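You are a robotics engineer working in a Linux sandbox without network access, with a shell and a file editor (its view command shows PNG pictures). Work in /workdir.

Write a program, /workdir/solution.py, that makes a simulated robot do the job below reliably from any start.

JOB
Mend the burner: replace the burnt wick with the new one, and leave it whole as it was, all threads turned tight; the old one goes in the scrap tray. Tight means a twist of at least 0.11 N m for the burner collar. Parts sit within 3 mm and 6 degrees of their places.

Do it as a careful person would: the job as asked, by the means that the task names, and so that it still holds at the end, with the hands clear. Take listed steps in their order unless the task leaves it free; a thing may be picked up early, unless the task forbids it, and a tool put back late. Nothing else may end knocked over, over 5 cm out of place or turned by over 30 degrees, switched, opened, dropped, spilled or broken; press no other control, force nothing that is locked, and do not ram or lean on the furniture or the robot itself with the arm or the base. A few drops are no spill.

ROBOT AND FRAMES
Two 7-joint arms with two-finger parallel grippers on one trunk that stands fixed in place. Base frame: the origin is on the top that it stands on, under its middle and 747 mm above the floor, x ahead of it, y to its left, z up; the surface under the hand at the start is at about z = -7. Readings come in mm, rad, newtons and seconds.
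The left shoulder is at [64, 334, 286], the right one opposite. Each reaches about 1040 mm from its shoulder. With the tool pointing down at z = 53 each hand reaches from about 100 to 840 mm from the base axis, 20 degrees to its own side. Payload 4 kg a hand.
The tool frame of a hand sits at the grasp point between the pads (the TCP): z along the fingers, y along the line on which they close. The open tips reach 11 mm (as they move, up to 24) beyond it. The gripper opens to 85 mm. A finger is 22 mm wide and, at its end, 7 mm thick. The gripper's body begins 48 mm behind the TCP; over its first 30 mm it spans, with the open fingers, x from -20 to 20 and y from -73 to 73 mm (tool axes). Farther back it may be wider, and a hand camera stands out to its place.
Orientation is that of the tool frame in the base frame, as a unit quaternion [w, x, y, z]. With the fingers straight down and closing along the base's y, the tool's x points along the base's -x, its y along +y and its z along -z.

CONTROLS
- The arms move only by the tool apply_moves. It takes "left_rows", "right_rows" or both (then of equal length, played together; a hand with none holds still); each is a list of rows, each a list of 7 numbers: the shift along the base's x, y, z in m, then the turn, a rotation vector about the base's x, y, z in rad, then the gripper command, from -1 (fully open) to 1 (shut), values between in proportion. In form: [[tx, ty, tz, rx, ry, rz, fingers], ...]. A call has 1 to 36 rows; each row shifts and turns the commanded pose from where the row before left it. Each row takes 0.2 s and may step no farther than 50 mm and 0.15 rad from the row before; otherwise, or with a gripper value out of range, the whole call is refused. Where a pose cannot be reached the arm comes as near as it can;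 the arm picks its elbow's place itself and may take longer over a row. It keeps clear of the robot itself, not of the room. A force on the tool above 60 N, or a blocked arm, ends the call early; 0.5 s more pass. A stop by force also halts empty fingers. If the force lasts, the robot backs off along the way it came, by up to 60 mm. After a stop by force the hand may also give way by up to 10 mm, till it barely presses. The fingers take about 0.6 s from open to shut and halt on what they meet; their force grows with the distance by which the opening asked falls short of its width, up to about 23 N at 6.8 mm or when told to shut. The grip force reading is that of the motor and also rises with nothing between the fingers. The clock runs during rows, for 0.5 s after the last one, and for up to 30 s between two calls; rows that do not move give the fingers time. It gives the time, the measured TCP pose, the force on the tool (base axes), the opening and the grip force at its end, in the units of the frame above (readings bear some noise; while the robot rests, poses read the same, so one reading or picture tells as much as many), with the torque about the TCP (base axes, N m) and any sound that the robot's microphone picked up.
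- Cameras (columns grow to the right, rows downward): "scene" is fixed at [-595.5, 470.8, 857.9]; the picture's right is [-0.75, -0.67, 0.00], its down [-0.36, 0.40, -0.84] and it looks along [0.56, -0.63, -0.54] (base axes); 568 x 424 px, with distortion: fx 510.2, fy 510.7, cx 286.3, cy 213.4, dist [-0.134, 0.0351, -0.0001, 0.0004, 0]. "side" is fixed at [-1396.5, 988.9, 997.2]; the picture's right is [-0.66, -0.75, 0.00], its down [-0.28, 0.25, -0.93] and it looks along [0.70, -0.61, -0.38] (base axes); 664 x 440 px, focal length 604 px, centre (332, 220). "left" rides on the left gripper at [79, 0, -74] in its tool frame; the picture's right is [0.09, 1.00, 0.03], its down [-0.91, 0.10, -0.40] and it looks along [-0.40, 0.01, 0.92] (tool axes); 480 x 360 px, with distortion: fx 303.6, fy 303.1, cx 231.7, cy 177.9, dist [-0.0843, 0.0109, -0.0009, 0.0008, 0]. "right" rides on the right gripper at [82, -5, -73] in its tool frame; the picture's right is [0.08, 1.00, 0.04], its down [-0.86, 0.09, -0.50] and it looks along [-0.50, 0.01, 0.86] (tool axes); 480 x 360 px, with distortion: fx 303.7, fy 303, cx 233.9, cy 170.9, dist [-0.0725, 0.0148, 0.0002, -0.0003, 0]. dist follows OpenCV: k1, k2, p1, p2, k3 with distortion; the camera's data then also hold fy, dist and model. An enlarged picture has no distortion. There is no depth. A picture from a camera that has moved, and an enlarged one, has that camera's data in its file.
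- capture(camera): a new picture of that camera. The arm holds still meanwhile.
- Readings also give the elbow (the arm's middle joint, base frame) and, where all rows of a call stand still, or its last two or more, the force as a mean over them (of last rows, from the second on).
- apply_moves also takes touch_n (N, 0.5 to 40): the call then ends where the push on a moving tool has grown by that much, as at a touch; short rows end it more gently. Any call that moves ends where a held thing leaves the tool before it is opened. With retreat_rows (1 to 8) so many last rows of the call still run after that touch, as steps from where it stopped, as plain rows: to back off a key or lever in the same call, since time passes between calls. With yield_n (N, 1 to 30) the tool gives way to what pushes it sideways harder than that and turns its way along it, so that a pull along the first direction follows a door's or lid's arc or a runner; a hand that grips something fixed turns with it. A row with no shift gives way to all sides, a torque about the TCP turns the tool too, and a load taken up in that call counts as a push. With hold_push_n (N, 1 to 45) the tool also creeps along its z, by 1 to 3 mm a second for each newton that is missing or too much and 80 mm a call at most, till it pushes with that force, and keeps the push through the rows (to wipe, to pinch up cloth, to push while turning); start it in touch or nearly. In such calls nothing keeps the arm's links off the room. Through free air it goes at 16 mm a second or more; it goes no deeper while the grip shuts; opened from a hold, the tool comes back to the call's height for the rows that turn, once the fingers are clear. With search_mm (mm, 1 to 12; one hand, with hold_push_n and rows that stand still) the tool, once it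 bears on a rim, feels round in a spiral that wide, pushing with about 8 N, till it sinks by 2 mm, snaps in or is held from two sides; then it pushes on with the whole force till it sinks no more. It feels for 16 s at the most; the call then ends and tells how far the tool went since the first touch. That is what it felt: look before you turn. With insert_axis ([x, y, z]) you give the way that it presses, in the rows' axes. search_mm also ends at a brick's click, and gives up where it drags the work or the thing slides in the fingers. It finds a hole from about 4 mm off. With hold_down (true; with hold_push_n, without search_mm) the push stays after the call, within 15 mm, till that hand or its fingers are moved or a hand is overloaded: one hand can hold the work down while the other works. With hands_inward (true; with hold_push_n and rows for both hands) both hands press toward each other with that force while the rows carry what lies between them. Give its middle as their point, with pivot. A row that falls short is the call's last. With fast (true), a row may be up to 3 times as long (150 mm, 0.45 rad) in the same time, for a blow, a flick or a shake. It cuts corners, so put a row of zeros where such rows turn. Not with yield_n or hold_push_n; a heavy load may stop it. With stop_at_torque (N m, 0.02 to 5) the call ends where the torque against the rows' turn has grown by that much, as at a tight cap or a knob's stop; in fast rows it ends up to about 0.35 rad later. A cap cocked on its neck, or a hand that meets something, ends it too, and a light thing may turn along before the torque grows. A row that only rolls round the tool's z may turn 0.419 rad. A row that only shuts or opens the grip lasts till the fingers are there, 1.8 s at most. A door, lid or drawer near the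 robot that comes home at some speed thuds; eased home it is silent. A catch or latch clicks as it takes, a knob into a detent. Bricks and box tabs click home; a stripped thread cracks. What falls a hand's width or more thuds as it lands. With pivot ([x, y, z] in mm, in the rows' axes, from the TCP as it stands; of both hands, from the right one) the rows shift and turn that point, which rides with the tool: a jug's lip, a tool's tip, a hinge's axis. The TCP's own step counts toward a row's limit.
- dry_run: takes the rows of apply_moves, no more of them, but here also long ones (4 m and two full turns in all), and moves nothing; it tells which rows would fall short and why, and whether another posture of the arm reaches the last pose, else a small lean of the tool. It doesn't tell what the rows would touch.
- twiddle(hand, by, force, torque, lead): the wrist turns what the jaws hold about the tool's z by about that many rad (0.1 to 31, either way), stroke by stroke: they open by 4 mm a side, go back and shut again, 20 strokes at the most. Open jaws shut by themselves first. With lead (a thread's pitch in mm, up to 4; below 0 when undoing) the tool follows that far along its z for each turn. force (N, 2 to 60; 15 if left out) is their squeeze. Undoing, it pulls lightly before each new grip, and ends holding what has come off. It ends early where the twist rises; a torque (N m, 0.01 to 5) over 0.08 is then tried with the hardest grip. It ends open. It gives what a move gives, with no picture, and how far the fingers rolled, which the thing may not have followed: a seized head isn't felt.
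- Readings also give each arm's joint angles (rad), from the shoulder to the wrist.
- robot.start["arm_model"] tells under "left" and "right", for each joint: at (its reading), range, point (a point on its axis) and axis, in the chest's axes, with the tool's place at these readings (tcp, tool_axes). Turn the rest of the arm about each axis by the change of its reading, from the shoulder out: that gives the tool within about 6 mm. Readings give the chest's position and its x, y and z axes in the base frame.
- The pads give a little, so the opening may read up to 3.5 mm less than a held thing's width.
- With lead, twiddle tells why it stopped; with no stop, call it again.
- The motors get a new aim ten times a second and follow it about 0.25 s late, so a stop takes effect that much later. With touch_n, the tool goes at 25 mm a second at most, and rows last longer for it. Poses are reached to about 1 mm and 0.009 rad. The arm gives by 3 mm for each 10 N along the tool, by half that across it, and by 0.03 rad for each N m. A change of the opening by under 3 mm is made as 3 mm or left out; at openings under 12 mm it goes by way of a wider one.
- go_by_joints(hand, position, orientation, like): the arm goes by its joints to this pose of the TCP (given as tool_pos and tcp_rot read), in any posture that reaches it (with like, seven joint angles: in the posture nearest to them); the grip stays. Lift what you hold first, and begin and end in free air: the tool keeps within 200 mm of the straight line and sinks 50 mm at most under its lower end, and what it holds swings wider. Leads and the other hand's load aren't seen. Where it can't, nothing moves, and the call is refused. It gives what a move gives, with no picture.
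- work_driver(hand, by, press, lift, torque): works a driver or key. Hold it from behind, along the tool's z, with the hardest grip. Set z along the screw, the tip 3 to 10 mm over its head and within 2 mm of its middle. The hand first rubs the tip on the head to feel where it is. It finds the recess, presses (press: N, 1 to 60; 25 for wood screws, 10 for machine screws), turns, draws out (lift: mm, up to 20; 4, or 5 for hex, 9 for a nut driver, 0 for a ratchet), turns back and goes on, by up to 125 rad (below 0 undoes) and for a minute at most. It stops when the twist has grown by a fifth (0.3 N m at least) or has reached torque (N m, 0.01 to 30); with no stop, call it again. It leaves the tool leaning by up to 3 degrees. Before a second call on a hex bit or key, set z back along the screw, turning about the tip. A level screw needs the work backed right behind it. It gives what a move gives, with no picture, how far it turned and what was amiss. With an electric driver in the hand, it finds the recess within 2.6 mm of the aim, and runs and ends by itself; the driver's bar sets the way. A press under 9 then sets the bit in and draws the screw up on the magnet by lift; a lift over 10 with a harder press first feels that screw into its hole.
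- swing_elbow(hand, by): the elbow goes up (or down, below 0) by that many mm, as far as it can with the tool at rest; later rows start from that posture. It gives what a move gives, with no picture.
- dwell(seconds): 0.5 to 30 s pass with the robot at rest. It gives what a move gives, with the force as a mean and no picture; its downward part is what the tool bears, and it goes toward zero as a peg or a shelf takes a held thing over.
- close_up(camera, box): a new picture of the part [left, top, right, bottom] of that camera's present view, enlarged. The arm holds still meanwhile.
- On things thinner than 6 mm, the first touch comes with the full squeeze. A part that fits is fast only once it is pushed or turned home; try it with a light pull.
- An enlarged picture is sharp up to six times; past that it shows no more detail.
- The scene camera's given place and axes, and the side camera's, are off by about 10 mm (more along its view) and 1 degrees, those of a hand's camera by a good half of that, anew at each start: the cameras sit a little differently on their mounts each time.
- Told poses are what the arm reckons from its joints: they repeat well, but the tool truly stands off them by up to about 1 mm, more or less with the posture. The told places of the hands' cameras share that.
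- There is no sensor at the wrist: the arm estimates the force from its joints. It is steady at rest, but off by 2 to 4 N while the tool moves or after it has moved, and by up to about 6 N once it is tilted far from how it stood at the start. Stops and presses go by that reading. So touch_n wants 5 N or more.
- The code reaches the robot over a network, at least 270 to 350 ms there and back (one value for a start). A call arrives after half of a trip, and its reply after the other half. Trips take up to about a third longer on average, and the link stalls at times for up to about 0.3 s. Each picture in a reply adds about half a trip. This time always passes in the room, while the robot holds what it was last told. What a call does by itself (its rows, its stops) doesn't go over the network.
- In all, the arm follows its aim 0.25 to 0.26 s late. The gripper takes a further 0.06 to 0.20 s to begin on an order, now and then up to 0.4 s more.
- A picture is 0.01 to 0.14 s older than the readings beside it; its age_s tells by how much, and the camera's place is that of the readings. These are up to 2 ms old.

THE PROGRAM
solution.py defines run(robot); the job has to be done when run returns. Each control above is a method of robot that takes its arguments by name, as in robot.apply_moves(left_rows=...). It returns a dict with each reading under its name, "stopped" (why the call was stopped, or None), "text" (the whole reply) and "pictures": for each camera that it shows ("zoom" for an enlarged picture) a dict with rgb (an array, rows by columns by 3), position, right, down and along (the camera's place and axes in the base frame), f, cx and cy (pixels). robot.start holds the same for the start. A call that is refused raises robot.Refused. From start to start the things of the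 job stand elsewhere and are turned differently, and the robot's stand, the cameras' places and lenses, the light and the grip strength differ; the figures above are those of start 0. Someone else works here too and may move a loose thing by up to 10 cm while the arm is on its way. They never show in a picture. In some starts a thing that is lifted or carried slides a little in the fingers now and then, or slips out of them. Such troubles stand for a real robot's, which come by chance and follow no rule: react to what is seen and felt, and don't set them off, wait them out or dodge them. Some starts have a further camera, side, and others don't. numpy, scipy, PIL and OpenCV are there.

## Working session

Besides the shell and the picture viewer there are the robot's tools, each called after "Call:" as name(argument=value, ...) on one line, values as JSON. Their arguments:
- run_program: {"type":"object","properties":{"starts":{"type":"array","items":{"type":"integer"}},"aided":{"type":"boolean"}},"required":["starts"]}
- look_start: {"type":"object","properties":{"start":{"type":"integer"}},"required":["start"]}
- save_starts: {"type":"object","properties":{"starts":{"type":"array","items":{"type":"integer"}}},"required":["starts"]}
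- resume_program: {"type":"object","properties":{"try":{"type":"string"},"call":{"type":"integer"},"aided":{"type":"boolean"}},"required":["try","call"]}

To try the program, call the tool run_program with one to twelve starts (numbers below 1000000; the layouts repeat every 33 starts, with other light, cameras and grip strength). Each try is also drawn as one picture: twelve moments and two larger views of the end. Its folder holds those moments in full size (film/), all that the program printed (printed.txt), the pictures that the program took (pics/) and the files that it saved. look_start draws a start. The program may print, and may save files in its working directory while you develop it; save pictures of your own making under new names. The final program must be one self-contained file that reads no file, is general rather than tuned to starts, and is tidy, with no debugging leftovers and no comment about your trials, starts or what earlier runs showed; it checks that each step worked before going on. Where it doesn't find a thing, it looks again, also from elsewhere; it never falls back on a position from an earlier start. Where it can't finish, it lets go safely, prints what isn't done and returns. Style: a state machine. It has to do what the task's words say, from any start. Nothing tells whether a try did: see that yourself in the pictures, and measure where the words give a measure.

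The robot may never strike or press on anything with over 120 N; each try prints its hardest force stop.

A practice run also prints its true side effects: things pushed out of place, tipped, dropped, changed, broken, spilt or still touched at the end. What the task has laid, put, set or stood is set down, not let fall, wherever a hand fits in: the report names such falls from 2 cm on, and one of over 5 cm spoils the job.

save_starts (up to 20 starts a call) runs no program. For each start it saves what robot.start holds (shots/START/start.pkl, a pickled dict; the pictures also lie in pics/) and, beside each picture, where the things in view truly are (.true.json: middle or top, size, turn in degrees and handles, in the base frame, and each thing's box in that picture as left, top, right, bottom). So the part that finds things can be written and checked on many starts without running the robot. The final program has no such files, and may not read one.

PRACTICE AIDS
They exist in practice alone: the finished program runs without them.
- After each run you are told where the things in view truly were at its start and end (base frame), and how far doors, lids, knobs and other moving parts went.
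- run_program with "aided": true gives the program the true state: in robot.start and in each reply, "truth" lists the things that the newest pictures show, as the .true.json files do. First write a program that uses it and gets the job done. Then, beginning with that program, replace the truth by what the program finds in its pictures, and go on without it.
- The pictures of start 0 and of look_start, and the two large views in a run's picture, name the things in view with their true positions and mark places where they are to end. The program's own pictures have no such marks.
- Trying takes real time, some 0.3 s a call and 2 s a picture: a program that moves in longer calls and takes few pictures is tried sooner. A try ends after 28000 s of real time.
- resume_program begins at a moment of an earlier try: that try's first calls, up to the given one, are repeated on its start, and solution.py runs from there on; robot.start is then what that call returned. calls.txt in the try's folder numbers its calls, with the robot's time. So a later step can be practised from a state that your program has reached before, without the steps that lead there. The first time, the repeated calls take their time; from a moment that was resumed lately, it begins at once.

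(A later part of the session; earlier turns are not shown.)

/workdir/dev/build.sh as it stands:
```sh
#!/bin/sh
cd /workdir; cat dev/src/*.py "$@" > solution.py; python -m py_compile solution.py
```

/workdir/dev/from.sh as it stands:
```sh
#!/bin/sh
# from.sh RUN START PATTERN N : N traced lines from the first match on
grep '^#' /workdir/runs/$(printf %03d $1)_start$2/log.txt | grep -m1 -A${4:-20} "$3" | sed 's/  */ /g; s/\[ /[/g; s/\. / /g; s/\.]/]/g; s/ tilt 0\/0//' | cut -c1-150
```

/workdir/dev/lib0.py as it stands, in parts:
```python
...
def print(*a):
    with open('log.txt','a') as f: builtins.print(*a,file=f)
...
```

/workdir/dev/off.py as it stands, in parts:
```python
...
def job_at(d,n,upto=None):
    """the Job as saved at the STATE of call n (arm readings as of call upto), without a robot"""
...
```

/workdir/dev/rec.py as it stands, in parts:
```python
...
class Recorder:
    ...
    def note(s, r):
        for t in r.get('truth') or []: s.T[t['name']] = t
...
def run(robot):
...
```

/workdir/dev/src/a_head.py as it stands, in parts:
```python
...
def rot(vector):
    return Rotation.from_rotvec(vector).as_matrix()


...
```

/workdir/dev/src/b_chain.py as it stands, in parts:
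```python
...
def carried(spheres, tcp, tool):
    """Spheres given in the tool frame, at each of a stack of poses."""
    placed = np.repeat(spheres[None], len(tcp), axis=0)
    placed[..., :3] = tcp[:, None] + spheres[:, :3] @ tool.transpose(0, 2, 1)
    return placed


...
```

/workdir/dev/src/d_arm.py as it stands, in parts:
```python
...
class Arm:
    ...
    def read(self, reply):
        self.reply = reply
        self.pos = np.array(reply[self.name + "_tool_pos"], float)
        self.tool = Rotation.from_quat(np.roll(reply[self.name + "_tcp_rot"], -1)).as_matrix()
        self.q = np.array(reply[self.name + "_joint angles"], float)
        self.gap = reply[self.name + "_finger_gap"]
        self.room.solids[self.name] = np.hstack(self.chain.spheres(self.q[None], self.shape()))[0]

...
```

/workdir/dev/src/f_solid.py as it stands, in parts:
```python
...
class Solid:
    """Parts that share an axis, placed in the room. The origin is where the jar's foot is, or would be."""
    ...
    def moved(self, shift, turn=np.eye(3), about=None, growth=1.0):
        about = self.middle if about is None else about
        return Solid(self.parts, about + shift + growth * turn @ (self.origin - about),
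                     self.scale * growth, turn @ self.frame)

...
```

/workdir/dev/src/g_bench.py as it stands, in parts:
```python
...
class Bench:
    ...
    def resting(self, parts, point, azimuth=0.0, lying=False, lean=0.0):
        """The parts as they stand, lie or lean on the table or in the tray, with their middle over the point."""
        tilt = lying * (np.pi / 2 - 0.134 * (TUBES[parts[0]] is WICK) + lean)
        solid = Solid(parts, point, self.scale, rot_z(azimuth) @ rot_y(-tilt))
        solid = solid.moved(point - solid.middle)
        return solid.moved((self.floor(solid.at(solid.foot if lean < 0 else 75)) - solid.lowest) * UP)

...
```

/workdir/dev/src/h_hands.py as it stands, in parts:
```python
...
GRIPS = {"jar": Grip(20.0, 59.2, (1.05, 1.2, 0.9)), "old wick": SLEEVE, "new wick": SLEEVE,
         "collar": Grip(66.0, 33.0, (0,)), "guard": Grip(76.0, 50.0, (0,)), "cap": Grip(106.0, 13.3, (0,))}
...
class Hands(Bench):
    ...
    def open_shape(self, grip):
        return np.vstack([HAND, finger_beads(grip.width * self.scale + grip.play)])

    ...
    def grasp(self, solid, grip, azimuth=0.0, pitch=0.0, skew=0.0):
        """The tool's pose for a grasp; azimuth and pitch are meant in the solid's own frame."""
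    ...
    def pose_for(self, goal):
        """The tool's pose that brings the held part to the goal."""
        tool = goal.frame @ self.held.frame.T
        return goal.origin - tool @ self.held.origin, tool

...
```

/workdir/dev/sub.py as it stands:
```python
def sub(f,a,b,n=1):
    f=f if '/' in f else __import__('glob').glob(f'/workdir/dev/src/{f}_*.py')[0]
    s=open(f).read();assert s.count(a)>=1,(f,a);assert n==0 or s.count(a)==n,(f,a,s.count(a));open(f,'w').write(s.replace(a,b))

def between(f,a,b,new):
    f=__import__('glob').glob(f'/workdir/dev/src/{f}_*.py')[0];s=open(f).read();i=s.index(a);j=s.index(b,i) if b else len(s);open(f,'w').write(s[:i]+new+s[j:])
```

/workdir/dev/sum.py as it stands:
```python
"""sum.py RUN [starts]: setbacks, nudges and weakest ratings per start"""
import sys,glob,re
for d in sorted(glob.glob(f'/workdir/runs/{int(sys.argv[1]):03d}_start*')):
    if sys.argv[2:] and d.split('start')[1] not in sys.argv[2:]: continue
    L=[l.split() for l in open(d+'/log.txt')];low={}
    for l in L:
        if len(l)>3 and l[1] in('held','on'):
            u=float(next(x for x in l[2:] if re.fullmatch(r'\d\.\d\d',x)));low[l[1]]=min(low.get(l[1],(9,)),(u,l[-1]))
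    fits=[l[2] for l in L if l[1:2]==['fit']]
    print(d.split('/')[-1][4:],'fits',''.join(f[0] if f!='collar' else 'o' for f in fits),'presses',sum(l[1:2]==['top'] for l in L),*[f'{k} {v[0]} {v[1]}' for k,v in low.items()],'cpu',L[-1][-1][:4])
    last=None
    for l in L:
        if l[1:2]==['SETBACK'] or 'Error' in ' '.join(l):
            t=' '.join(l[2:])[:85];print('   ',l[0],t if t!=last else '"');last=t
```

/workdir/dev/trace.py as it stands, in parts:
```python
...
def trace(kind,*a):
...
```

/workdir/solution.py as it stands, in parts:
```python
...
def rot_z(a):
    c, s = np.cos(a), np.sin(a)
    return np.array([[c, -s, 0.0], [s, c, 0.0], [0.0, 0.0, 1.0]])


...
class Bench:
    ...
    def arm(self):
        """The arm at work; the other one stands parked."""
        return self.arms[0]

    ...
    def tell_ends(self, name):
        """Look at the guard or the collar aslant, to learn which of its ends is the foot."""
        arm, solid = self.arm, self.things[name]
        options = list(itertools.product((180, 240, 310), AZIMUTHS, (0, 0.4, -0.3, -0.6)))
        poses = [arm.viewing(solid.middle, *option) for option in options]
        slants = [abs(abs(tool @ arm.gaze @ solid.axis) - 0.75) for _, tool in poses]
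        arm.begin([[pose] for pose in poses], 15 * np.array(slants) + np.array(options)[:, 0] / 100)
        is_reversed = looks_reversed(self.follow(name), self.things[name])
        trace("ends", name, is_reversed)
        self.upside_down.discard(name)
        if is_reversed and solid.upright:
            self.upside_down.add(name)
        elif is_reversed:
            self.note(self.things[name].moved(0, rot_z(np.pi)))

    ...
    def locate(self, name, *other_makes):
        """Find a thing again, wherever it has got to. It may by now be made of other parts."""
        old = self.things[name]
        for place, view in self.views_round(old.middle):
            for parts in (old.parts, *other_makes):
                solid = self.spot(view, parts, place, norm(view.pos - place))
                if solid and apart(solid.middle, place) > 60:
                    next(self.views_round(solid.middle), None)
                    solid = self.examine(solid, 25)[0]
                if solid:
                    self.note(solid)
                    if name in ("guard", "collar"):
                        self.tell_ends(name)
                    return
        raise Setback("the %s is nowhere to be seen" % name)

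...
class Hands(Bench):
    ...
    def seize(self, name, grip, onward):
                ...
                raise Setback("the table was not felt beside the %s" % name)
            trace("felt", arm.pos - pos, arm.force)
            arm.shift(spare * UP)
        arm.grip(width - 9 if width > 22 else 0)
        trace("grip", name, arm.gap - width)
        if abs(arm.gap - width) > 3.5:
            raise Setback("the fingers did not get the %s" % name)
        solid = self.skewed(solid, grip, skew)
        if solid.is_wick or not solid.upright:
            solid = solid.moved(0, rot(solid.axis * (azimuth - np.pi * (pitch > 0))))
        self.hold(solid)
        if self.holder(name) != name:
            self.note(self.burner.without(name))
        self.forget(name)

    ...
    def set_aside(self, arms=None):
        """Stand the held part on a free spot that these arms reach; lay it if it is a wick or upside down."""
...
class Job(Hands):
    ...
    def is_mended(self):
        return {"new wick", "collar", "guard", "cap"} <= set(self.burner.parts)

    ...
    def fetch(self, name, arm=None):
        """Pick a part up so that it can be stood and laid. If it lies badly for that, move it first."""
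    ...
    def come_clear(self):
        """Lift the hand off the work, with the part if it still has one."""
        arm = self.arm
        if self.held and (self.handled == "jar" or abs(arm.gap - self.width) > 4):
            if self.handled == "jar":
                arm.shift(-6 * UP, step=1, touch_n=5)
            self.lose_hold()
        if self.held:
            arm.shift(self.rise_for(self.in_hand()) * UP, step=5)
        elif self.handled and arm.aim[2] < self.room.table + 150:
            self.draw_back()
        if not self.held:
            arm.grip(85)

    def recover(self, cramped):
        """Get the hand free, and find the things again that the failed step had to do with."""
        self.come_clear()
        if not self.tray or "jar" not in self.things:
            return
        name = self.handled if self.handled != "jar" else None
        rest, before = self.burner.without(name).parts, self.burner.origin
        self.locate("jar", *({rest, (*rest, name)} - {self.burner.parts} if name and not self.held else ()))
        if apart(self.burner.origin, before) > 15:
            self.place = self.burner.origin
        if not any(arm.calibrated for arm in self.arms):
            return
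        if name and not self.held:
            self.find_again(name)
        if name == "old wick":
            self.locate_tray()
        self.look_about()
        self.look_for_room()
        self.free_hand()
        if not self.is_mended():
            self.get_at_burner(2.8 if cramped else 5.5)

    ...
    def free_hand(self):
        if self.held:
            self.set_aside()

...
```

```bash
cd /workdir && cat dev/src/b_chain.py | sed -n 1,45p; sed -n 1,110p dev/src/f_solid.py
```

```text
# ---------------------------------------------------------------- the robot's shape

def beads(a, b, radius, count):
    """A row of spheres (x, y, z, radius) from a to b."""
    return np.column_stack([np.linspace(a, b, count), np.full(count, float(radius))])


MAST = np.vstack([beads([0, 0, 15], [0, 0, 75], 54, 3),
                  beads([38, -12, 112], [-110, -12, 125], 22, 9),
                  beads([38, 12, 112], [-110, 12, 125], 22, 9),
                  beads([-22, 0, 125], [-172, 0, 736], 26, 28),
                  beads([-130, -30, 815], [-130, 30, 815], 70, 2)])
HAND = np.vstack([beads([0, 0, -105], [0, 0, -280], 42, 6),
                  beads([0, -22, -72], [0, 22, -72], 25, 3),
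                  beads([88, 0, -90], [60, 0, -125], 27, 2),
                  beads([62, -28, -160], [62, 28, -160], 25, 3),
                  beads([-48, 0, -100], [-48, 0, -115], 27, 2)])


def tip_reach(gap):
    """How far the finger tips stand out beyond the TCP at this opening."""
    return 24.0 - 13.0 * (gap / 85.0) ** 2


def finger_beads(gap):
    out, tip = gap / 2, tip_reach(gap)
    one = np.vstack([beads([-6, out + 4, tip - 5], [6, out + 4, tip - 5], 6, 2),
                     beads([0, out + 7, tip - 18], [0, out + 12, tip - 40], 13, 2),
                     beads([0, out + 18, tip - 55], [0, 42 + out / 3, -72], 19, 2)])
    return np.vstack([one, one * [1, -1, 1, 1]])


def dots(points):
    return np.column_stack([points, np.zeros(len(points))])


def carried(spheres, tcp, tool):
    """Spheres given in the tool frame, at each of a stack of poses."""
    placed = np.repeat(spheres[None], len(tcp), axis=0)
    placed[..., :3] = tcp[:, None] + spheres[:, :3] @ tool.transpose(0, 2, 1)
    return placed




# ---------------------------------------------------------------- the burner's parts

# Each part is made of tubes (foot, top, radius, bore, chamfer), as they stand in a burner of nominal size.
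WICK = {"rod": (11.8, 61.2, 3.5, 0, 0.8), "plug": (61.2, 70.0, 5.5, 0, 0.8), "flange": (70.0, 71.6, 11.3, 0, 0),
        "sleeve": (71.6, 90.7, 6.25, 0, 1.0), "tip": (90.7, 98.0, 3.5, 0, 1.0)}
TUBES = {
    "jar": {"body": (0.0, 54.0, 29.6, 0, 2.2), "step": (54.0, 59.6, 22.4, 0, 0), "neck": (59.6, 70.0, 12.0, 6.25, 0)},
    "old wick": WICK,
    "new wick": WICK,
    "collar": {"nut": (60.6, 75.0, 16.2, 6.75, 0)},
    "guard": {"wall": (54.0, 97.0, 24.45, 23.25, 0)},
    "cap": {"hood": (75.0, 103.2, 9.3, 0, 0), "knob": (103.2, 120.4, 6.65, 0, 2.0)},
}
# The colours that tell a part, each with its weight.
TINTS = {
    "jar": {},
    "old wick": {"rod": ("dark", 0.8), "sleeve": ("light", 1.2), "tip": ("dark", 0.7)},
    "new wick": {"rod": ("light", 1.2), "sleeve": ("light", 0.4), "tip": ("light", 0.3)},
    "collar": {"nut": ("brass", 0.6)},
    "guard": {"wall": ("rust", 0.6)},
    "cap": {"hood": ("brass", 0.3), "knob": ("dark", 0.3)},
}


class Solid:
    """Parts that share an axis, placed in the room. The origin is where the jar's foot is, or would be."""

    def __init__(self, parts, origin, scale=1.0, frame=np.eye(3)):
        self.parts, self.origin, self.scale, self.frame = tuple(parts), np.array(origin, float), scale, frame
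        self.tubes = {name: tube for part in parts for name, tube in TUBES[part].items()}
        self.is_wick = self.tubes == WICK
        self.foot = min(tube[0] for tube in self.tubes.values())
        self.top = max(tube[1] for tube in self.tubes.values())
        self.axis = frame[:, 2]
        self.middle = self.at((self.foot + self.top) / 2)
        self.lowest = min(min(self.at(a)[2], self.at(b)[2]) - r * scale * norm(self.axis[:2])
                          for a, b, r, _, _ in self.tubes.values())
        self.upright = self.axis[2] > 0.7
        self.leans = not (self.upright or -0.02 < self.axis[2] < 0.2)

    def at(self, height):
        return self.origin + self.axis * height * self.scale

    def place(self, local):
        return self.origin + self.scale * local @ self.frame.T

    def local(self, points):
        return (points - self.origin) @ self.frame / self.scale

    def made_of(self, *parts):
        return Solid(parts, self.origin, self.scale, self.frame)

    def without(self, name):
        return self.made_of(*(part for part in self.parts if part != name))

    def moved(self, shift, turn=np.eye(3), about=None, growth=1.0):
        about = self.middle if about is None else about
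        return Solid(self.parts, about + shift + growth * turn @ (self.origin - about),
                     self.scale * growth, turn @ self.frame)

    def changed(self, change):
        """The change is a shift, a turn and a growth, seven numbers in all."""
        return self.moved(change[:3], rot(change[3:6]), growth=1 + change[6])

    def spheres(self):
        return np.vstack([beads(self.at(min(a + r / 2, (a + b) / 2)), self.at(max(b - r / 2, (a + b) / 2)),
                                r * self.scale, int((b - a) / max(r, 8)) + 1) for a, b, r, _, _ in self.tubes.values()])

    def hides(self, points, eye):
        start = self.local(points)
        way = self.local(eye) - start
        way[:, 2] += 1e-9
        nearest = -(start * way)[:, :2].sum(1) / ((way[:, :2] ** 2).sum(1) + 1e-9)
        blocks = [(a + c, b - c, r, bore) for a, b, r, bore, c in self.tubes.values()]
        blocks += [(a, b, r - c, bore) for a, b, r, bore, c in self.tubes.values() if c]
        a, b, r, bore = np.array(blocks).T[..., None]
        ends = np.clip((np.array([a + 0.1, b - 0.1]) - start[:, 2]) / way[:, 2], 0, 1)
        enter, leave = ends.min(0), ends.max(0)
        spans = np.array([enter, leave, np.clip(nearest, enter, leave)])
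        off_axis = np.hypot(start[:, 0] + spans * way[:, 0], start[:, 1] + spans * way[:, 1])
        return ((leave > enter) & (off_axis[2] < r - 0.1) & (off_axis[:2].max(0) > bore + 0.1)).any(0)

    def outline(self, view, spacing):
        """Points (in the solid's frame) on the edges that face the view, and their normals in the picture."""
        eye = self.local(view.pos)
        points, tangents = [], []
        for a, b, r, bore, c in self.tubes.values():
            rings = [(r, a + c), (r, b - c)] + [(bore, a), (bore, b)] * (bore > 0) + [(r - c, b)] * (c > 0.8)
            for radius, z in rings:
                angle = np.linspace(0, 2 * np.pi, int(2 * np.pi * radius / spacing) + 1, endpoint=False) + z
                points.append(np.column_stack([radius * np.cos(angle), radius * np.sin(angle), z + 0 * angle]))
                tangents.append(np.column_stack([-np.sin(angle), np.cos(angle), 0 * angle]))
            if norm(eye[:2]) > r:
                count = int((b - a) / spacing * norm(unit(eye - UP * b)[:2]))
                for side in (-1, 1):
                    edge = r * heading(azimuth_of(eye) + side * np.arccos(r / norm(eye[:2])))
                    points.append(edge + np.linspace(a + c, b - c, count + 2)[1:-1, None] * UP)
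                    tangents.append(np.tile(UP, (count, 1)))
        points, tangents = np.vstack(points), np.vstack(tangents)
        seen = ~self.hides(self.place(points), view.pos)
        points, tangents = points[seen], tangents[seen]
        along = unit(view.project(self.place(points + 0.1 * tangents)) - view.project(self.place(points)))
        return points, along[:, ::-1] * [1, -1]

    def skin(self, view):
        """Each telling colour, its weight, and points (in the solid's frame) that have it and face the view."""
        ring = np.array([heading(angle) for angle in np.arange(20) * np.pi / 10])
        patches = []
```

```bash
cd /workdir && dev/from.sh 43 67 "STATE put_new" 32; echo; dev/from.sh 43 82 "STATE put_new" 40
```

```text
#269 STATE put_new_wick_in left t 575.4 cpu 99
#274 see new wick 1 [208 -224 1] 0.45 err [-0.5 1.6 1.1] tilt 82/82 d46
#277 felt [-0.2 0.5 -2.8] [1.3 -1.1 -0.3]
#279 grip new wick -0.6
#281 held new wick 0.65 [-0.8 -0.3 2.2] -0.1 err [-0 0.7 -1.8] tilt 82/82 d47
#285 held new wick 0.70 [0.5 0.2 -0.1] -0.4 err [-1.4 1.2 -0.2] d48
#287 see jar 1 [34 -148 27] 0.64 err [-0.7 1.8 0.3] d49
#291 fit new wick [0 0 0] [0.2 -0.3 -0.1] [0.7 -2.5 2.7]
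#295 see jar 2 [35 -148 42] 0.49 err [0.5 1.7 0.3] d50
#296 on new wick 0.76 [-0.6 -0.2 0.3] 1.4 err [-1.1 1.5 -0.2] tilt 0/1 d51
#300 see collar 1 [-26 -223 -1] 0.84 err [-0.9 1.7 0 ] d52
#304 grip collar 0.5
#306 held collar 0.93 [-0.8 0.1 0.8] 0.0 err [-0.7 1.6 -0.3] d53
#306 SETBACK HARNESS collar the left arm has no room or reach for this step
#306 DROP collar flip
#316 see jar 2 [36 -148 42] 0.50 err [0.7 1.7 0.3] d54
#326 held collar 0.85 [-0 0.2 -0.4] 0.0 err [-0.3 1.1 -0.2] d55
#329 down ('collar',) [-0.5 0.1 0.2] [-0.4 -1.5 0.2]
#333 see collar 1 [200 -172 -1] 0.90 err [-0.1 1.3 0 ] d56
#333 arms [(np.float64(1.4), 'left')]
#337 see guard 1 [118 -115 14] 0.86 err [-1.9 0.8 -0.4] d57
#341 grip guard 1.3
#343 held guard 0.80 [0.2 -0.6 -0.9] 0.7 err [-1.1 1.6 -0.2] tilt 0/1 d58
#343 SETBACK HARNESS guard the left arm has no room or reach for this step
#343 DROP guard flip
#353 see jar 2 [36 -148 42] 0.50 err [0.8 1.5 0.3] d59
#363 held guard 0.81 [0.3 0.3 -0.2] 0.0 err [0.4 2 0.1] d60
#366 down ('guard',) [-0.2 0.2 0.5] [-0.8 0.6 1.3]
#370 see guard 1 [111 -88 14] 0.84 err [-0.2 1.3 -0.4] d61
#370 arms [(np.float64(1.3), 'left')]
#370 STATE put_collar_on left t 791.9 cpu 129
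#373 see collar 1 [200 -172 -1] 0.86 err [0.2 1.3 0 ] d62
#377 grip collar 0.5

#393 STATE put_new_wick_in left t 790.5 cpu 106
#398 see new wick 1 [12 -136 -0] 0.62 err [0.5 0.2 0.6] tilt 82/82 d53
#401 felt [0.2 0.5 -1.8] [-0.1 -2.9 -0.8]
#403 grip new wick -0.4
#405 held new wick 0.58 [-0.5 -0 1.4] 0.7 err [-0.5 0.4 -0.3] tilt 82/83 d54
#408 held new wick 0.62 [-0.7 -0.3 0.4] 0.1 err [-1.9 0 -0.9] tilt 1/0 d55
#410 see jar 1 [114 -49 23] 0.64 err [0.4 0.5 0 ] d56
#415 fit new wick [0 0 0] [-0.1 -0.1 0 ] [-1.2 -2.6 0.6]
#419 see jar 2 [116 -49 36] 0.51 err [-0 -0.3 0 ] d57
#420 on new wick 0.79 [-0.6 0.2 -0 ] 0.8 err [-0.6 -0.2 0.1] tilt 0/1 d58
#424 see collar 1 [-60 -188 -2] 0.94 err [0.2 -0.1 -0.2] d59
#428 grip collar -9.3
#428 SETBACK HARNESS collar the fingers did not get the collar
#428 DROP collar flip
#442 see jar 2 [116 -49 36] 0.59 err [0.2 0.1 0 ] d60
#451 see collar 1 [-49 -133 -2] 0.84 err [-0.2 0.2 -0.2] d61
#453 see collar 1 [-49 -133 -2] 0.93 err [-0.2 0 -0.2] d62
#453 ends collar False
#471 arms [(np.float64(3.3), 'left'), (np.float64(4.3), 'right')]
#476 see guard 1 [245 -80 11] 0.86 err [0.8 0.1 -0.2] d63
#480 grip guard 0.8
#482 held guard 0.86 [0.9 -0.3 -0.9] 0.4 err [-0.9 -0.2 0.1] d64
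#482 SETBACK HARNESS guard the left arm has no room or reach for this step
#482 DROP guard flip
#492 see jar 2 [116 -49 36] 0.43 err [0.4 -0.3 0 ] d65
#502 held guard 0.85 [-0.8 0.1 0.4] -0.0 err [-0.3 0.6 0.3] d66
#505 down ('guard',) [-0.3 0.3 0.3] [-0.5 -0.5 0 ]
#509 see guard 1 [245 -80 11] 0.87 err [0.7 0.4 -0.2] d67
#509 arms [(np.float64(3.3), 'left'), (np.float64(4.2), 'right')]
#509 STATE put_collar_on left t 1025.7 cpu 132
#513 see collar 1 [-49 -133 -2] 0.90 err [0.1 0.1 -0.2] d68
#517 grip collar -0.4
#519 held collar 0.88 [0.4 0.1 0.3] 0.0 err [0.1 -0.2 -0.4] d69
#522 held collar 0.87 [-0.1 -0.1 -0.2] -0.0 err [-0.4 -0.2 -0.6] d70
#524 see jar 2 [116 -49 36] 0.61 err [-0.4 -0.1 0 ] d71
#527 fit collar [0 0 0] [-0.3 -0.7 3.5] [-1.5 -1.3 1.7]
#531 see jar 3 [117 -49 36] 0.40 err [1.1 0.5 0 ] d72
#532 on collar 0.85 [-1 -0.1 3.1] 0.3 err [0.1 0.4 -0.1] d73
#532 STATE run_collar_down left t 1073.7 cpu 135
#535 see jar 3 [116 -50 36] 0.51 err [0.4 0.5 0 ] d74
#540 stroke [116.8 -49.8 72.6] F [-0.6 0.1 1.2] Tz 0.05 gap 29.6 | jar [117.0, -50.0, 23.0] 19.0 col [49.0, 63.0] 0 rel -178.0
```

```bash
cd /workdir && cat > dev/o_t1.py <<'E'
exec(open('/workdir/dev/off.py').read())
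d='/workdir/runs/043_start67'
job=job_at(d,269)
for name in('collar','guard'):
    s=job.things[name]
    for pitch in (-0.48,-0.6,-0.72,-0.85,-1.0,0.6,0.72,0.85):
        g=GRIPS[name]._replace(pitches=(pitch,))
        pos,tool=job.grasp(s,g,0,pitch)
        shape=job.open_shape(g)
        lo=lambda pos,tool:(lambda c:((c[:,2]-c[:,3]-job.room.table).min().round(1),shape[(c[:,2]-c[:,3]).argmin()].round()))(carried(shape,pos[None],tool[None])[0])
        held=Solid(s.parts,(s.origin-pos)@tool,s.scale,tool.T@s.frame)
        job.held=held
        out=[]
        for az in (0,np.pi):
            goal=job.resting([name],s.middle,0,True); goal=goal.moved(0,rot(goal.axis*az))
            p2,t2=job.pose_for(goal); out.append((t2[2,2].round(2),lo(p2,t2)))
        print(name,pitch,lo(pos,tool),out)
E
python dev/o_t1.py
```

```text
collar -0.48 (np.float64(9.0), array([ 6., 31., 14.,  6.])) [(np.float64(-0.46), (np.float64(-1.8), array([ -48.,    0., -100.,   27.]))), (np.float64(0.46), (np.float64(-160.0), array([   0.,    0., -280.,   42.])))]
collar -0.6 (np.float64(9.0), array([ 6., 31., 14.,  6.])) [(np.float64(-0.56), (np.float64(5.1), array([-6., 31., 14.,  6.]))), (np.float64(0.56), (np.float64(-191.0), array([   0.,    0., -280.,   42.])))]
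collar -0.72 (np.float64(8.9), array([ 6., 31., 14.,  6.])) [(np.float64(-0.66), (np.float64(6.3), array([-6., 31., 14.,  6.]))), (np.float64(0.66), (np.float64(-219.6), array([   0.,    0., -280.,   42.])))]
collar -0.85 (np.float64(-5.5), array([ 88.,   0., -90.,  27.])) [(np.float64(-0.75), (np.float64(7.6), array([-6., 31., 14.,  6.]))), (np.float64(0.75), (np.float64(-247.4), array([   0.,    0., -280.,   42.])))]
collar -1.0 (np.float64(-25.8), array([ 88.,   0., -90.,  27.])) [(np.float64(-0.84), (np.float64(9.1), array([-6., 31., 14.,  6.]))), (np.float64(0.84), (np.float64(-274.6), array([   0.,    0., -280.,   42.])))]
collar 0.6 (np.float64(9.0), array([-6., 31., 14.,  6.])) [(np.float64(0.56), (np.float64(-191.0), array([   0.,    0., -280.,   42.]))), (np.float64(-0.56), (np.float64(-24.9), array([ 88.,   0., -90.,  27.])))]
collar 0.72 (np.float64(8.9), array([-6., 31., 14.,  6.])) [(np.float64(0.66), (np.float64(-219.6), array([   0.,    0., -280.,   42.]))), (np.float64(-0.66), (np.float64(-7.9), array([ 88.,   0., -90.,  27.])))]
collar 0.85 (np.float64(8.6), array([-6., 31., 14.,  6.])) [(np.float64(0.75), (np.float64(-247.4), array([   0.,    0., -280.,   42.]))), (np.float64(-0.75), (np.float64(7.6), array([  6., -31.,  14.,   6.])))]
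guard -0.48 (np.float64(27.0), array([ 6., 39., 10.,  6.])) [(np.float64(-0.46), (np.float64(5.4), array([ -48.,    0., -100.,   27.]))), (np.float64(0.46), (np.float64(-150.4), array([   0.,    0., -280.,   42.])))]
guard -0.6 (np.float64(26.9), array([ 6., 39., 10.,  6.])) [(np.float64(-0.56), (np.float64(14.2), array([-6., 39., 10.,  6.]))), (np.float64(0.56), (np.float64(-181.2), array([   0.,    0., -280.,   42.])))]
guard -0.72 (np.float64(26.7), array([ 6., 39., 10.,  6.])) [(np.float64(-0.66), (np.float64(15.5), array([-6., 39., 10.,  6.]))), (np.float64(0.66), (np.float64(-209.5), array([   0.,    0., -280.,   42.])))]
guard -0.85 (np.float64(9.7), array([ 88.,   0., -90.,  27.])) [(np.float64(-0.75), (np.float64(16.9), array([-6., 39., 10.,  6.]))), (np.float64(0.75), (np.float64(-237.0), array([   0.,    0., -280.,   42.])))]
guard -1.0 (np.float64(-10.3), array([ 88.,   0., -90.,  27.])) [(np.float64(-0.84), (np.float64(18.5), array([-6., 39., 10.,  6.]))), (np.float64(0.84), (np.float64(-264.0), array([   0.,    0., -280.,   42.])))]
guard 0.6 (np.float64(26.9), array([-6., 39., 10.,  6.])) [(np.float64(0.56), (np.float64(-181.2), array([   0.,    0., -280.,   42.]))), (np.float64(-0.56), (np.float64(-18.0), array([ 88.,   0., -90.,  27.])))]
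guard 0.72 (np.float64(26.7), array([-6., 39., 10.,  6.])) [(np.float64(0.66), (np.float64(-209.5), array([   0.,    0., -280.,   42.]))), (np.float64(-0.66), (np.float64(-1.2), array([ 88.,   0., -90.,  27.])))]
guard 0.85 (np.float64(26.3), array([-6., 39., 10.,  6.])) [(np.float64(0.75), (np.float64(-237.0), array([   0.,    0., -280.,   42.]))), (np.float64(-0.75), (np.float64(16.9), array([ 88.,   0., -90.,  27.])))]
```

```bash
cd /workdir/dev && cat > /tmp/e.py <<'E'
from sub import *
sub('h',"        if solid.is_wick or not solid.upright:\n            solid = solid.moved(0, rot(solid.axis","        if solid.is_wick or not solid.upright or name in self.upside_down:\n            solid = solid.moved(0, rot(solid.axis")
sub('i',"""        self.free_hand()
        if not self.is_mended():""","""        if self.held:
            self.set_aside()
            self.tell_ends(name)
        if not self.is_mended():""")
sub('g','''        """Look at the guard or the collar aslant, to learn which of its ends is the foot."""
        arm, solid''','''        """The guard's and the collar's outlines are alike at both ends. Look aslant to learn which is the foot."""
        if name not in ("guard", "collar"):
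            return
        arm, solid''')
sub('g','''                    if name in ("guard", "collar"):
                        self.tell_ends(name)
''','''                    self.tell_ends(name)
''')
E
PYTHONPATH=. python /tmp/e.py
cat > flip.py <<'E'


# ================= dev only: leave the guard and the collar lying or on their heads, to practise righting them
class FlipJob(Job):
    done=False
    def put_new_wick_in(s):
        nxt=super().put_new_wick_in()
        if not s.done:
            s.done=True;rng=np.random.default_rng(int(1000*s.arm.first_view.f))
            for name in('collar','guard'):
                how='side'
                try:
                    s.upside_down.add(name);s.fetch(name);s.set_aside();s.upside_down.discard(name)
                    if rng.random()<.6:
                        how='head'
                        s.note(s.things[name].moved(0,rot_z(np.pi)));te=s.tell_ends
                        s.tell_ends=lambda n:(te(n),s.note(s.things[n].moved(0,rot_z(np.pi))))
                        try: s.fetch(name);s.set_aside()
                        finally: del s.tell_ends
                except Setback as e: trace('SETBACK','HARNESS',name+' '+str(e)[:80])
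                s.upside_down.discard(name);trace('DROP',name,how);s.recover(False)
        return nxt
def _inner_run(robot): FlipJob(robot).run()
E
cd .. && dev/build.sh dev/rec.py dev/trace.py dev/flip.py && python -c "import ast;ast.parse(open('solution.py').read())"
```

```text
(no output)
```

Call:
run_program(starts=[67,72,80,82,86,90,102,64], aided=true)

```text
start 67: the program ran to its end; ended at 2055 s after 931 calls; force stops 0; side effects: none; picture: runs/044_start67/film.png
truly, at the start (base frame, mm): burner jar middle [34.0, -145.0, 27.0], turned -67.0 degrees; new wick middle [209.0, -226.0, 0.0], turned -173.0 degrees; wind guard middle [34.0, -145.0, 68.0], turned -67.0 degrees; snuffer cap middle [34.0, -145.0, 91.0], turned -67.0 degrees; scrap tray top [244.0, -29.0, -4.0], turned -95.0 degrees; leaflet middle [463.0, -185.0, 127.0], turned -81.0 degrees; wick stand middle [261.0, -419.0, 13.0], turned -34.0 degrees; rubber pad middle [367.0, 147.0, 7.0], turned -120.0 degrees; mould carton middle [608.0, 162.0, 27.0], turned -113.0 degrees; scrap tray middle [244.0, -29.0, 5.0], turned -95.0 degrees
truly, at the end (base frame, mm): burner jar middle [33.0, -145.0, 27.0], turned -66.0 degrees; new wick middle [33.0, -145.0, 48.0], turned -86.0 degrees; wind guard middle [32.0, -145.0, 68.0], turned -117.0 degrees; snuffer cap middle [98.0, -82.0, 1.0], turned -60.0 degrees; burner collar middle [33.0, -145.0, 61.0], turned -42.0 degrees; burnt wick middle [244.0, -15.0, 5.0], turned 4.0 degrees; scrap tray top [244.0, -29.0, -4.0], turned -95.0 degrees
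Not done: put cap on, and all that follows (the left arm has no room or reach for this step).

start 72: the program ran to its end; ended at 1810 s after 818 calls; force stops 0; side effects: none; picture: runs/044_start72/film.png
truly, at the start (base frame, mm): burner jar middle [440.0, -729.0, 31.0], turned -105.0 degrees; new wick middle [362.0, -554.0, 6.0], turned 98.0 degrees; wind guard middle [440.0, -729.0, 70.0], turned -105.0 degrees; snuffer cap middle [440.0, -729.0, 91.0], turned -105.0 degrees; burner collar middle [440.0, -729.0, 63.0], turned -105.0 degrees; burnt wick middle [440.0, -729.0, 50.0], turned -105.0 degrees; scrap tray top [412.0, -371.0, 2.0], turned -56.0 degrees; thumb nut middle [362.0, -36.0, 21.0], turned -69.0 degrees; rubber pad middle [398.0, -144.0, 12.0], turned -56.0 degrees; wooden block middle [398.0, -144.0, 3.0], turned -56.0 degrees; mould carton middle [586.0, -10.0, 32.0], turned -94.0 degrees; thumb nut middle [346.0, 7.0, 21.0], turned -69.0 degrees; guide pin middle [332.0, 43.0, 20.0], turned -69.0 degrees; pin block middle [340.0, 21.0, 5.0], turned -69.0 degrees; guide pin middle [318.0, 79.0, 20.0], turned -69.0 degrees; cover plate middle [207.0, -78.0, 11.0], turned -74.0 degrees
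truly, at the end (base frame, mm): burner jar middle [439.0, -728.0, 31.0], turned -106.0 degrees; new wick middle [439.0, -728.0, 50.0], turned 54.0 degrees; wind guard middle [438.0, -728.0, 70.0], turned -110.0 degrees; snuffer cap middle [439.0, -728.0, 91.0], turned -105.0 degrees; burner collar middle [439.0, -728.0, 63.0], turned -48.0 degrees; burnt wick middle [404.0, -360.0, 10.0], turned 16.0 degrees; scrap tray top [412.0, -371.0, 2.0], turned -56.0 degrees
The burner is mended and the burnt wick lies in the scrap tray.

start 80: the program ran to its end; ended at 1132 s after 550 calls; force stops 0; side effects: none; picture: runs/044_start80/film.png
truly, at the start (base frame, mm): burner jar middle [153.0, -207.0, 27.0], turned -64.0 degrees; new wick middle [365.0, -298.0, 3.0], turned 4.0 degrees; wind guard middle [153.0, -207.0, 63.0], turned -64.0 degrees; snuffer cap middle [153.0, -207.0, 83.0], turned -64.0 degrees; burner collar middle [153.0, -207.0, 56.0], turned -64.0 degrees; scrap tray top [272.0, 77.0, -1.0], turned -97.0 degrees; leaflet middle [497.0, 2.0, 130.0], turned -86.0 degrees; wick stand middle [249.0, -296.0, 14.0], turned -85.0 degrees; scrap tray middle [272.0, 77.0, 8.0], turned -97.0 degrees
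truly, at the end (base frame, mm): burner jar middle [157.0, -210.0, 27.0], turned -52.0 degrees; new wick middle [157.0, -210.0, 45.0], turned 15.0 degrees; wind guard middle [72.0, -149.0, 15.0], turned -34.0 degrees; snuffer cap middle [253.0, -193.0, 16.0], turned -64.0 degrees; burner collar middle [154.0, -150.0, 10.0], turned -150.0 degrees; burnt wick middle [278.0, 90.0, 7.0], turned -24.0 degrees; scrap tray top [272.0, 77.0, -1.0], turned -97.0 degrees
Not done: put new wick in, and all that follows (the left arm has no room or reach for this step).

start 82: the program ran to its end; ended at 1229 s after 612 calls; force stops 0; side effects: lamp collar is still touched; picture: runs/044_start82/film.png
truly, at the start (base frame, mm): burner jar middle [110.0, -51.0, 23.0], turned 2.0 degrees; new wick middle [119.0, -153.0, -1.0], turned -36.0 degrees; wind guard middle [110.0, -51.0, 60.0], turned 2.0 degrees; snuffer cap middle [110.0, -51.0, 80.0], turned 2.0 degrees; burner collar middle [110.0, -51.0, 53.0], turned 2.0 degrees; scrap tray top [213.0, 150.0, -5.0], turned -86.0 degrees; leaflet middle [410.0, -110.0, 128.0], turned -97.0 degrees; wick stand middle [192.0, -246.0, 10.0], turned -90.0 degrees; mould carton middle [575.0, 344.0, 28.0], turned -138.0 degrees; rubber pad middle [340.0, 301.0, 7.0], turned -96.0 degrees; wooden block middle [340.0, 301.0, -2.0], turned -96.0 degrees
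truly, at the end (base frame, mm): burner jar middle [111.0, -51.0, 23.0], turned 28.0 degrees; new wick middle [111.0, -50.0, 41.0], turned -135.0 degrees; wind guard middle [244.0, -152.0, 11.0], turned 2.0 degrees; snuffer cap middle [200.0, -92.0, 12.0], turned 2.0 degrees; burner collar middle [139.0, 205.0, 1253.0], turned 123.0 degrees; burnt wick middle [222.0, 161.0, 3.0], turned 139.0 degrees; scrap tray top [213.0, 150.0, -5.0], turned -86.0 degrees
Not done: put new wick in, and all that follows (the left arm has no room or reach for this step).

start 86: the program ran to its end; ended at 1209 s after 575 calls; force stops 0; side effects: none; picture: runs/044_start86/film.png
truly, at the start (base frame, mm): burner jar middle [281.0, -193.0, 29.0], turned -67.0 degrees; new wick middle [194.0, -63.0, 2.0], turned -76.0 degrees; wind guard middle [281.0, -193.0, 69.0], turned -67.0 degrees; snuffer cap middle [281.0, -193.0, 92.0], turned -67.0 degrees; burnt wick middle [281.0, -193.0, 49.0], turned -67.0 degrees; scrap tray top [276.0, 76.0, -2.0], turned -104.0 degrees; leaflet middle [488.0, -113.0, 121.0], turned -74.0 degrees; wick stand middle [197.0, -374.0, 14.0], turned -98.0 degrees; scrap tray middle [276.0, 76.0, 7.0], turned -104.0 degrees
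truly, at the end (base frame, mm): burner jar middle [282.0, -193.0, 29.0], turned -65.0 degrees; new wick middle [282.0, -193.0, 49.0], turned -13.0 degrees; wind guard middle [282.0, -193.0, 69.0], turned -22.0 degrees; snuffer cap middle [282.0, -194.0, 92.0], turned -67.0 degrees; burner collar middle [282.0, -193.0, 62.0], turned -24.0 degrees; burnt wick middle [278.0, 90.0, 7.0], turned -15.0 degrees; scrap tray top [276.0, 76.0, -2.0], turned -104.0 degrees
The burner is mended and the burnt wick lies in the scrap tray.

start 90: the program ran to its end; ended at 1598 s after 736 calls; force stops 0; side effects: none; picture: runs/044_start90/film.png
truly, at the start (base frame, mm): burner jar middle [202.0, -43.0, 27.0], turned -60.0 degrees; new wick middle [272.0, -155.0, 3.0], turned 1.0 degrees; wind guard middle [202.0, -43.0, 65.0], turned -60.0 degrees; snuffer cap middle [202.0, -43.0, 85.0], turned -60.0 degrees; burner collar middle [202.0, -43.0, 58.0], turned -60.0 degrees; burnt wick middle [202.0, -43.0, 46.0], turned -60.0 degrees; scrap tray top [241.0, 133.0, -2.0], turned -90.0 degrees; leaflet middle [452.0, 15.0, 131.0], turned -84.0 degrees; scrap tray middle [241.0, 133.0, 6.0], turned -90.0 degrees; rubber pad middle [340.0, 362.0, 10.0], turned -85.0 degrees; wooden block middle [340.0, 362.0, 1.0], turned -85.0 degrees; mould carton middle [556.0, 402.0, 31.0], turned -98.0 degrees
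truly, at the end (base frame, mm): burner jar middle [202.0, -43.0, 27.0], turned -59.0 degrees; new wick middle [202.0, -43.0, 46.0], turned 108.0 degrees; wind guard middle [202.0, -43.0, 65.0], turned -100.0 degrees; snuffer cap middle [201.0, -43.0, 85.0], turned -60.0 degrees; burner collar middle [202.0, -43.0, 58.0], turned 48.0 degrees; burnt wick middle [241.0, 147.0, 7.0], turned 4.0 degrees; scrap tray top [241.0, 133.0, -2.0], turned -90.0 degrees
The burner is mended and the burnt wick lies in the scrap tray.

start 102: the program ran to its end; ended at 1726 s after 801 calls; force stops 0; side effects: none; picture: runs/044_start102/film.png
truly, at the start (base frame, mm): burner jar middle [166.0, -105.0, 30.0], turned -179.0 degrees; new wick middle [73.0, -181.0, 2.0], turned 2.0 degrees; wind guard middle [166.0, -105.0, 72.0], turned -179.0 degrees; snuffer cap middle [166.0, -105.0, 96.0], turned -179.0 degrees; burner collar middle [166.0, -105.0, 64.0], turned -179.0 degrees; scrap tray top [182.0, 90.0, -3.0], turned -77.0 degrees; leaflet middle [501.0, -12.0, 117.0], turned -100.0 degrees
truly, at the end (base frame, mm): burner jar middle [165.0, -105.0, 30.0], turned -175.0 degrees; new wick middle [165.0, -105.0, 51.0], turned 101.0 degrees; wind guard middle [165.0, -104.0, 72.0], turned 94.0 degrees; snuffer cap middle [166.0, -104.0, 95.0], turned -179.0 degrees; burner collar middle [165.0, -105.0, 64.0], turned 21.0 degrees; burnt wick middle [177.0, 105.0, 7.0], turned -75.0 degrees; scrap tray top [182.0, 90.0, -3.0], turned -77.0 degrees
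The burner is mended and the burnt wick lies in the scrap tray.

start 64: the program ran to its end; ended at 2343 s after 1089 calls; force stops 0; side effects: none; picture: runs/044_start64/film.png
truly, at the start (base frame, mm): burner jar middle [197.0, -335.0, 32.0], turned -87.0 degrees; new wick middle [220.0, -436.0, 6.0], turned 42.0 degrees; wind guard middle [197.0, -335.0, 73.0], turned -87.0 degrees; snuffer cap middle [197.0, -335.0, 96.0], turned -87.0 degrees; burnt wick middle [197.0, -335.0, 53.0], turned -87.0 degrees; scrap tray top [287.0, -143.0, 1.0], turned -76.0 degrees; leaflet middle [571.0, -285.0, 127.0], turned -70.0 degrees; rubber pad middle [408.0, 49.0, 11.0], turned -58.0 degrees; wooden block middle [408.0, 49.0, 2.0], turned -58.0 degrees; mould carton middle [568.0, 147.0, 33.0], turned -136.0 degrees; wick stand middle [339.0, -595.0, 18.0], turned -138.0 degrees; scrap tray middle [287.0, -143.0, 10.0], turned -76.0 degrees; thumb nut middle [333.0, 206.0, 19.0], turned -109.0 degrees
truly, at the end (base frame, mm): burner jar middle [198.0, -336.0, 32.0], turned -87.0 degrees; new wick middle [198.0, -336.0, 53.0], turned 131.0 degrees; wind guard middle [198.0, -336.0, 73.0], turned -45.0 degrees; snuffer cap middle [199.0, -336.0, 96.0], turned -89.0 degrees; burner collar middle [198.0, -336.0, 66.0], turned -25.0 degrees; burnt wick middle [286.0, -158.0, 10.0], turned 0.0 degrees; scrap tray top [287.0, -143.0, 1.0], turned -76.0 degrees
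The burner is mended and the burnt wick lies in the scrap tray.
```

```bash
cd /workdir; python dev/sum.py 044 | cut -c1-140; for s in 67 72 80 82 86 90 102 64; do echo $s $(grep -h "DROP\| ends " runs/044_start$s/log.txt | sed 's/  */ /g' | tr '\n' ';'); done
```

```text
start102 fits noggc presses 1 held 0.7 d54 on 0.81 d128 cpu 223.
    #188 take_guard_off stopped in row 7 (left hand): the held thing left the tool; the comman
start64 fits nogc presses 1 held 0.56 d42 on 0.72 d85 cpu 256.
    #711 put_collar_on stopped in row 21 (left hand): the held thing left the tool; the comman
start67 fits nog presses 6 held 0.38 d120 on 0.77 d51 cpu 289.
    #320 HARNESS collar the collar is not where it was
    #683 put_cap_on stopped in row 29 (left hand): the held thing left the tool; the commanded
    #738 put_cap_on the cap does not sit in the fingers as it should
    #767 put_cap_on the cap is not where it was
    #804 "
    #851 put_cap_on stopped in row 29 (left hand): the held thing left the tool; the commanded
    #898 put_cap_on the left arm has no room or reach for this step
    #914 "
start72 fits nogc presses 5 held 0.69 d69 on 0.79 d73 cpu 233.
start80 fits n presses 0 held 0.55 d57 on 0.76 d60 cpu 146.
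    #422 HARNESS collar the left arm has no room or reach for this step
    #438 put_new_wick_in the left arm has no room or reach for this step
    #454 "
    #470 "
    #486 "
    #502 "
    #518 "
    #534 "
start82 fits n presses 0 held 0.67 d23 on 0.81 d61 cpu 140.
    #485 HARNESS collar the left arm has no room or reach for this step
    #501 put_new_wick_in the left arm has no room or reach for this step
    #517 "
    #533 "
    #549 "
    #566 "
    #583 "
    #599 "
start86 fits nogc presses 1 held 0.59 d47 on 0.73 d51 cpu 177.
    #290 HARNESS collar the fingers did not get the collar
start90 fits nogc presses 1 held 0.65 d43 on 0.75 d47 cpu 190.
67 #320 DROP collar side;#343 ends collar True;#382 DROP guard side;#406 ends guard False;
72 #382 DROP collar side;#403 ends collar False;#470 ends guard True;#510 DROP guard head;#533 ends guard True;#732 ends guard True;
80 #422 DROP collar head;
82 #454 ends collar False;#485 DROP collar head;
86 #290 DROP collar side;#322 ends collar False;#367 DROP guard side;#390 ends guard False;
90 #338 ends collar True;#383 DROP collar head;#405 ends collar True;#453 DROP guard side;#479 ends guard False;#515 ends collar True;#528 ends collar False;
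102 #389 DROP collar side;#413 ends collar True;#467 ends guard False;#510 DROP guard head;#533 ends guard True;#676 ends guard True;#693 ends guard False;
64 #500 ends collar True;#546 DROP collar head;#570 ends collar True;#608 DROP guard side;#632 ends guard False;#665 ends collar True;#682 ends collar True;#737 ends collar True;#769 ends collar True;#785 ends collar False;
```

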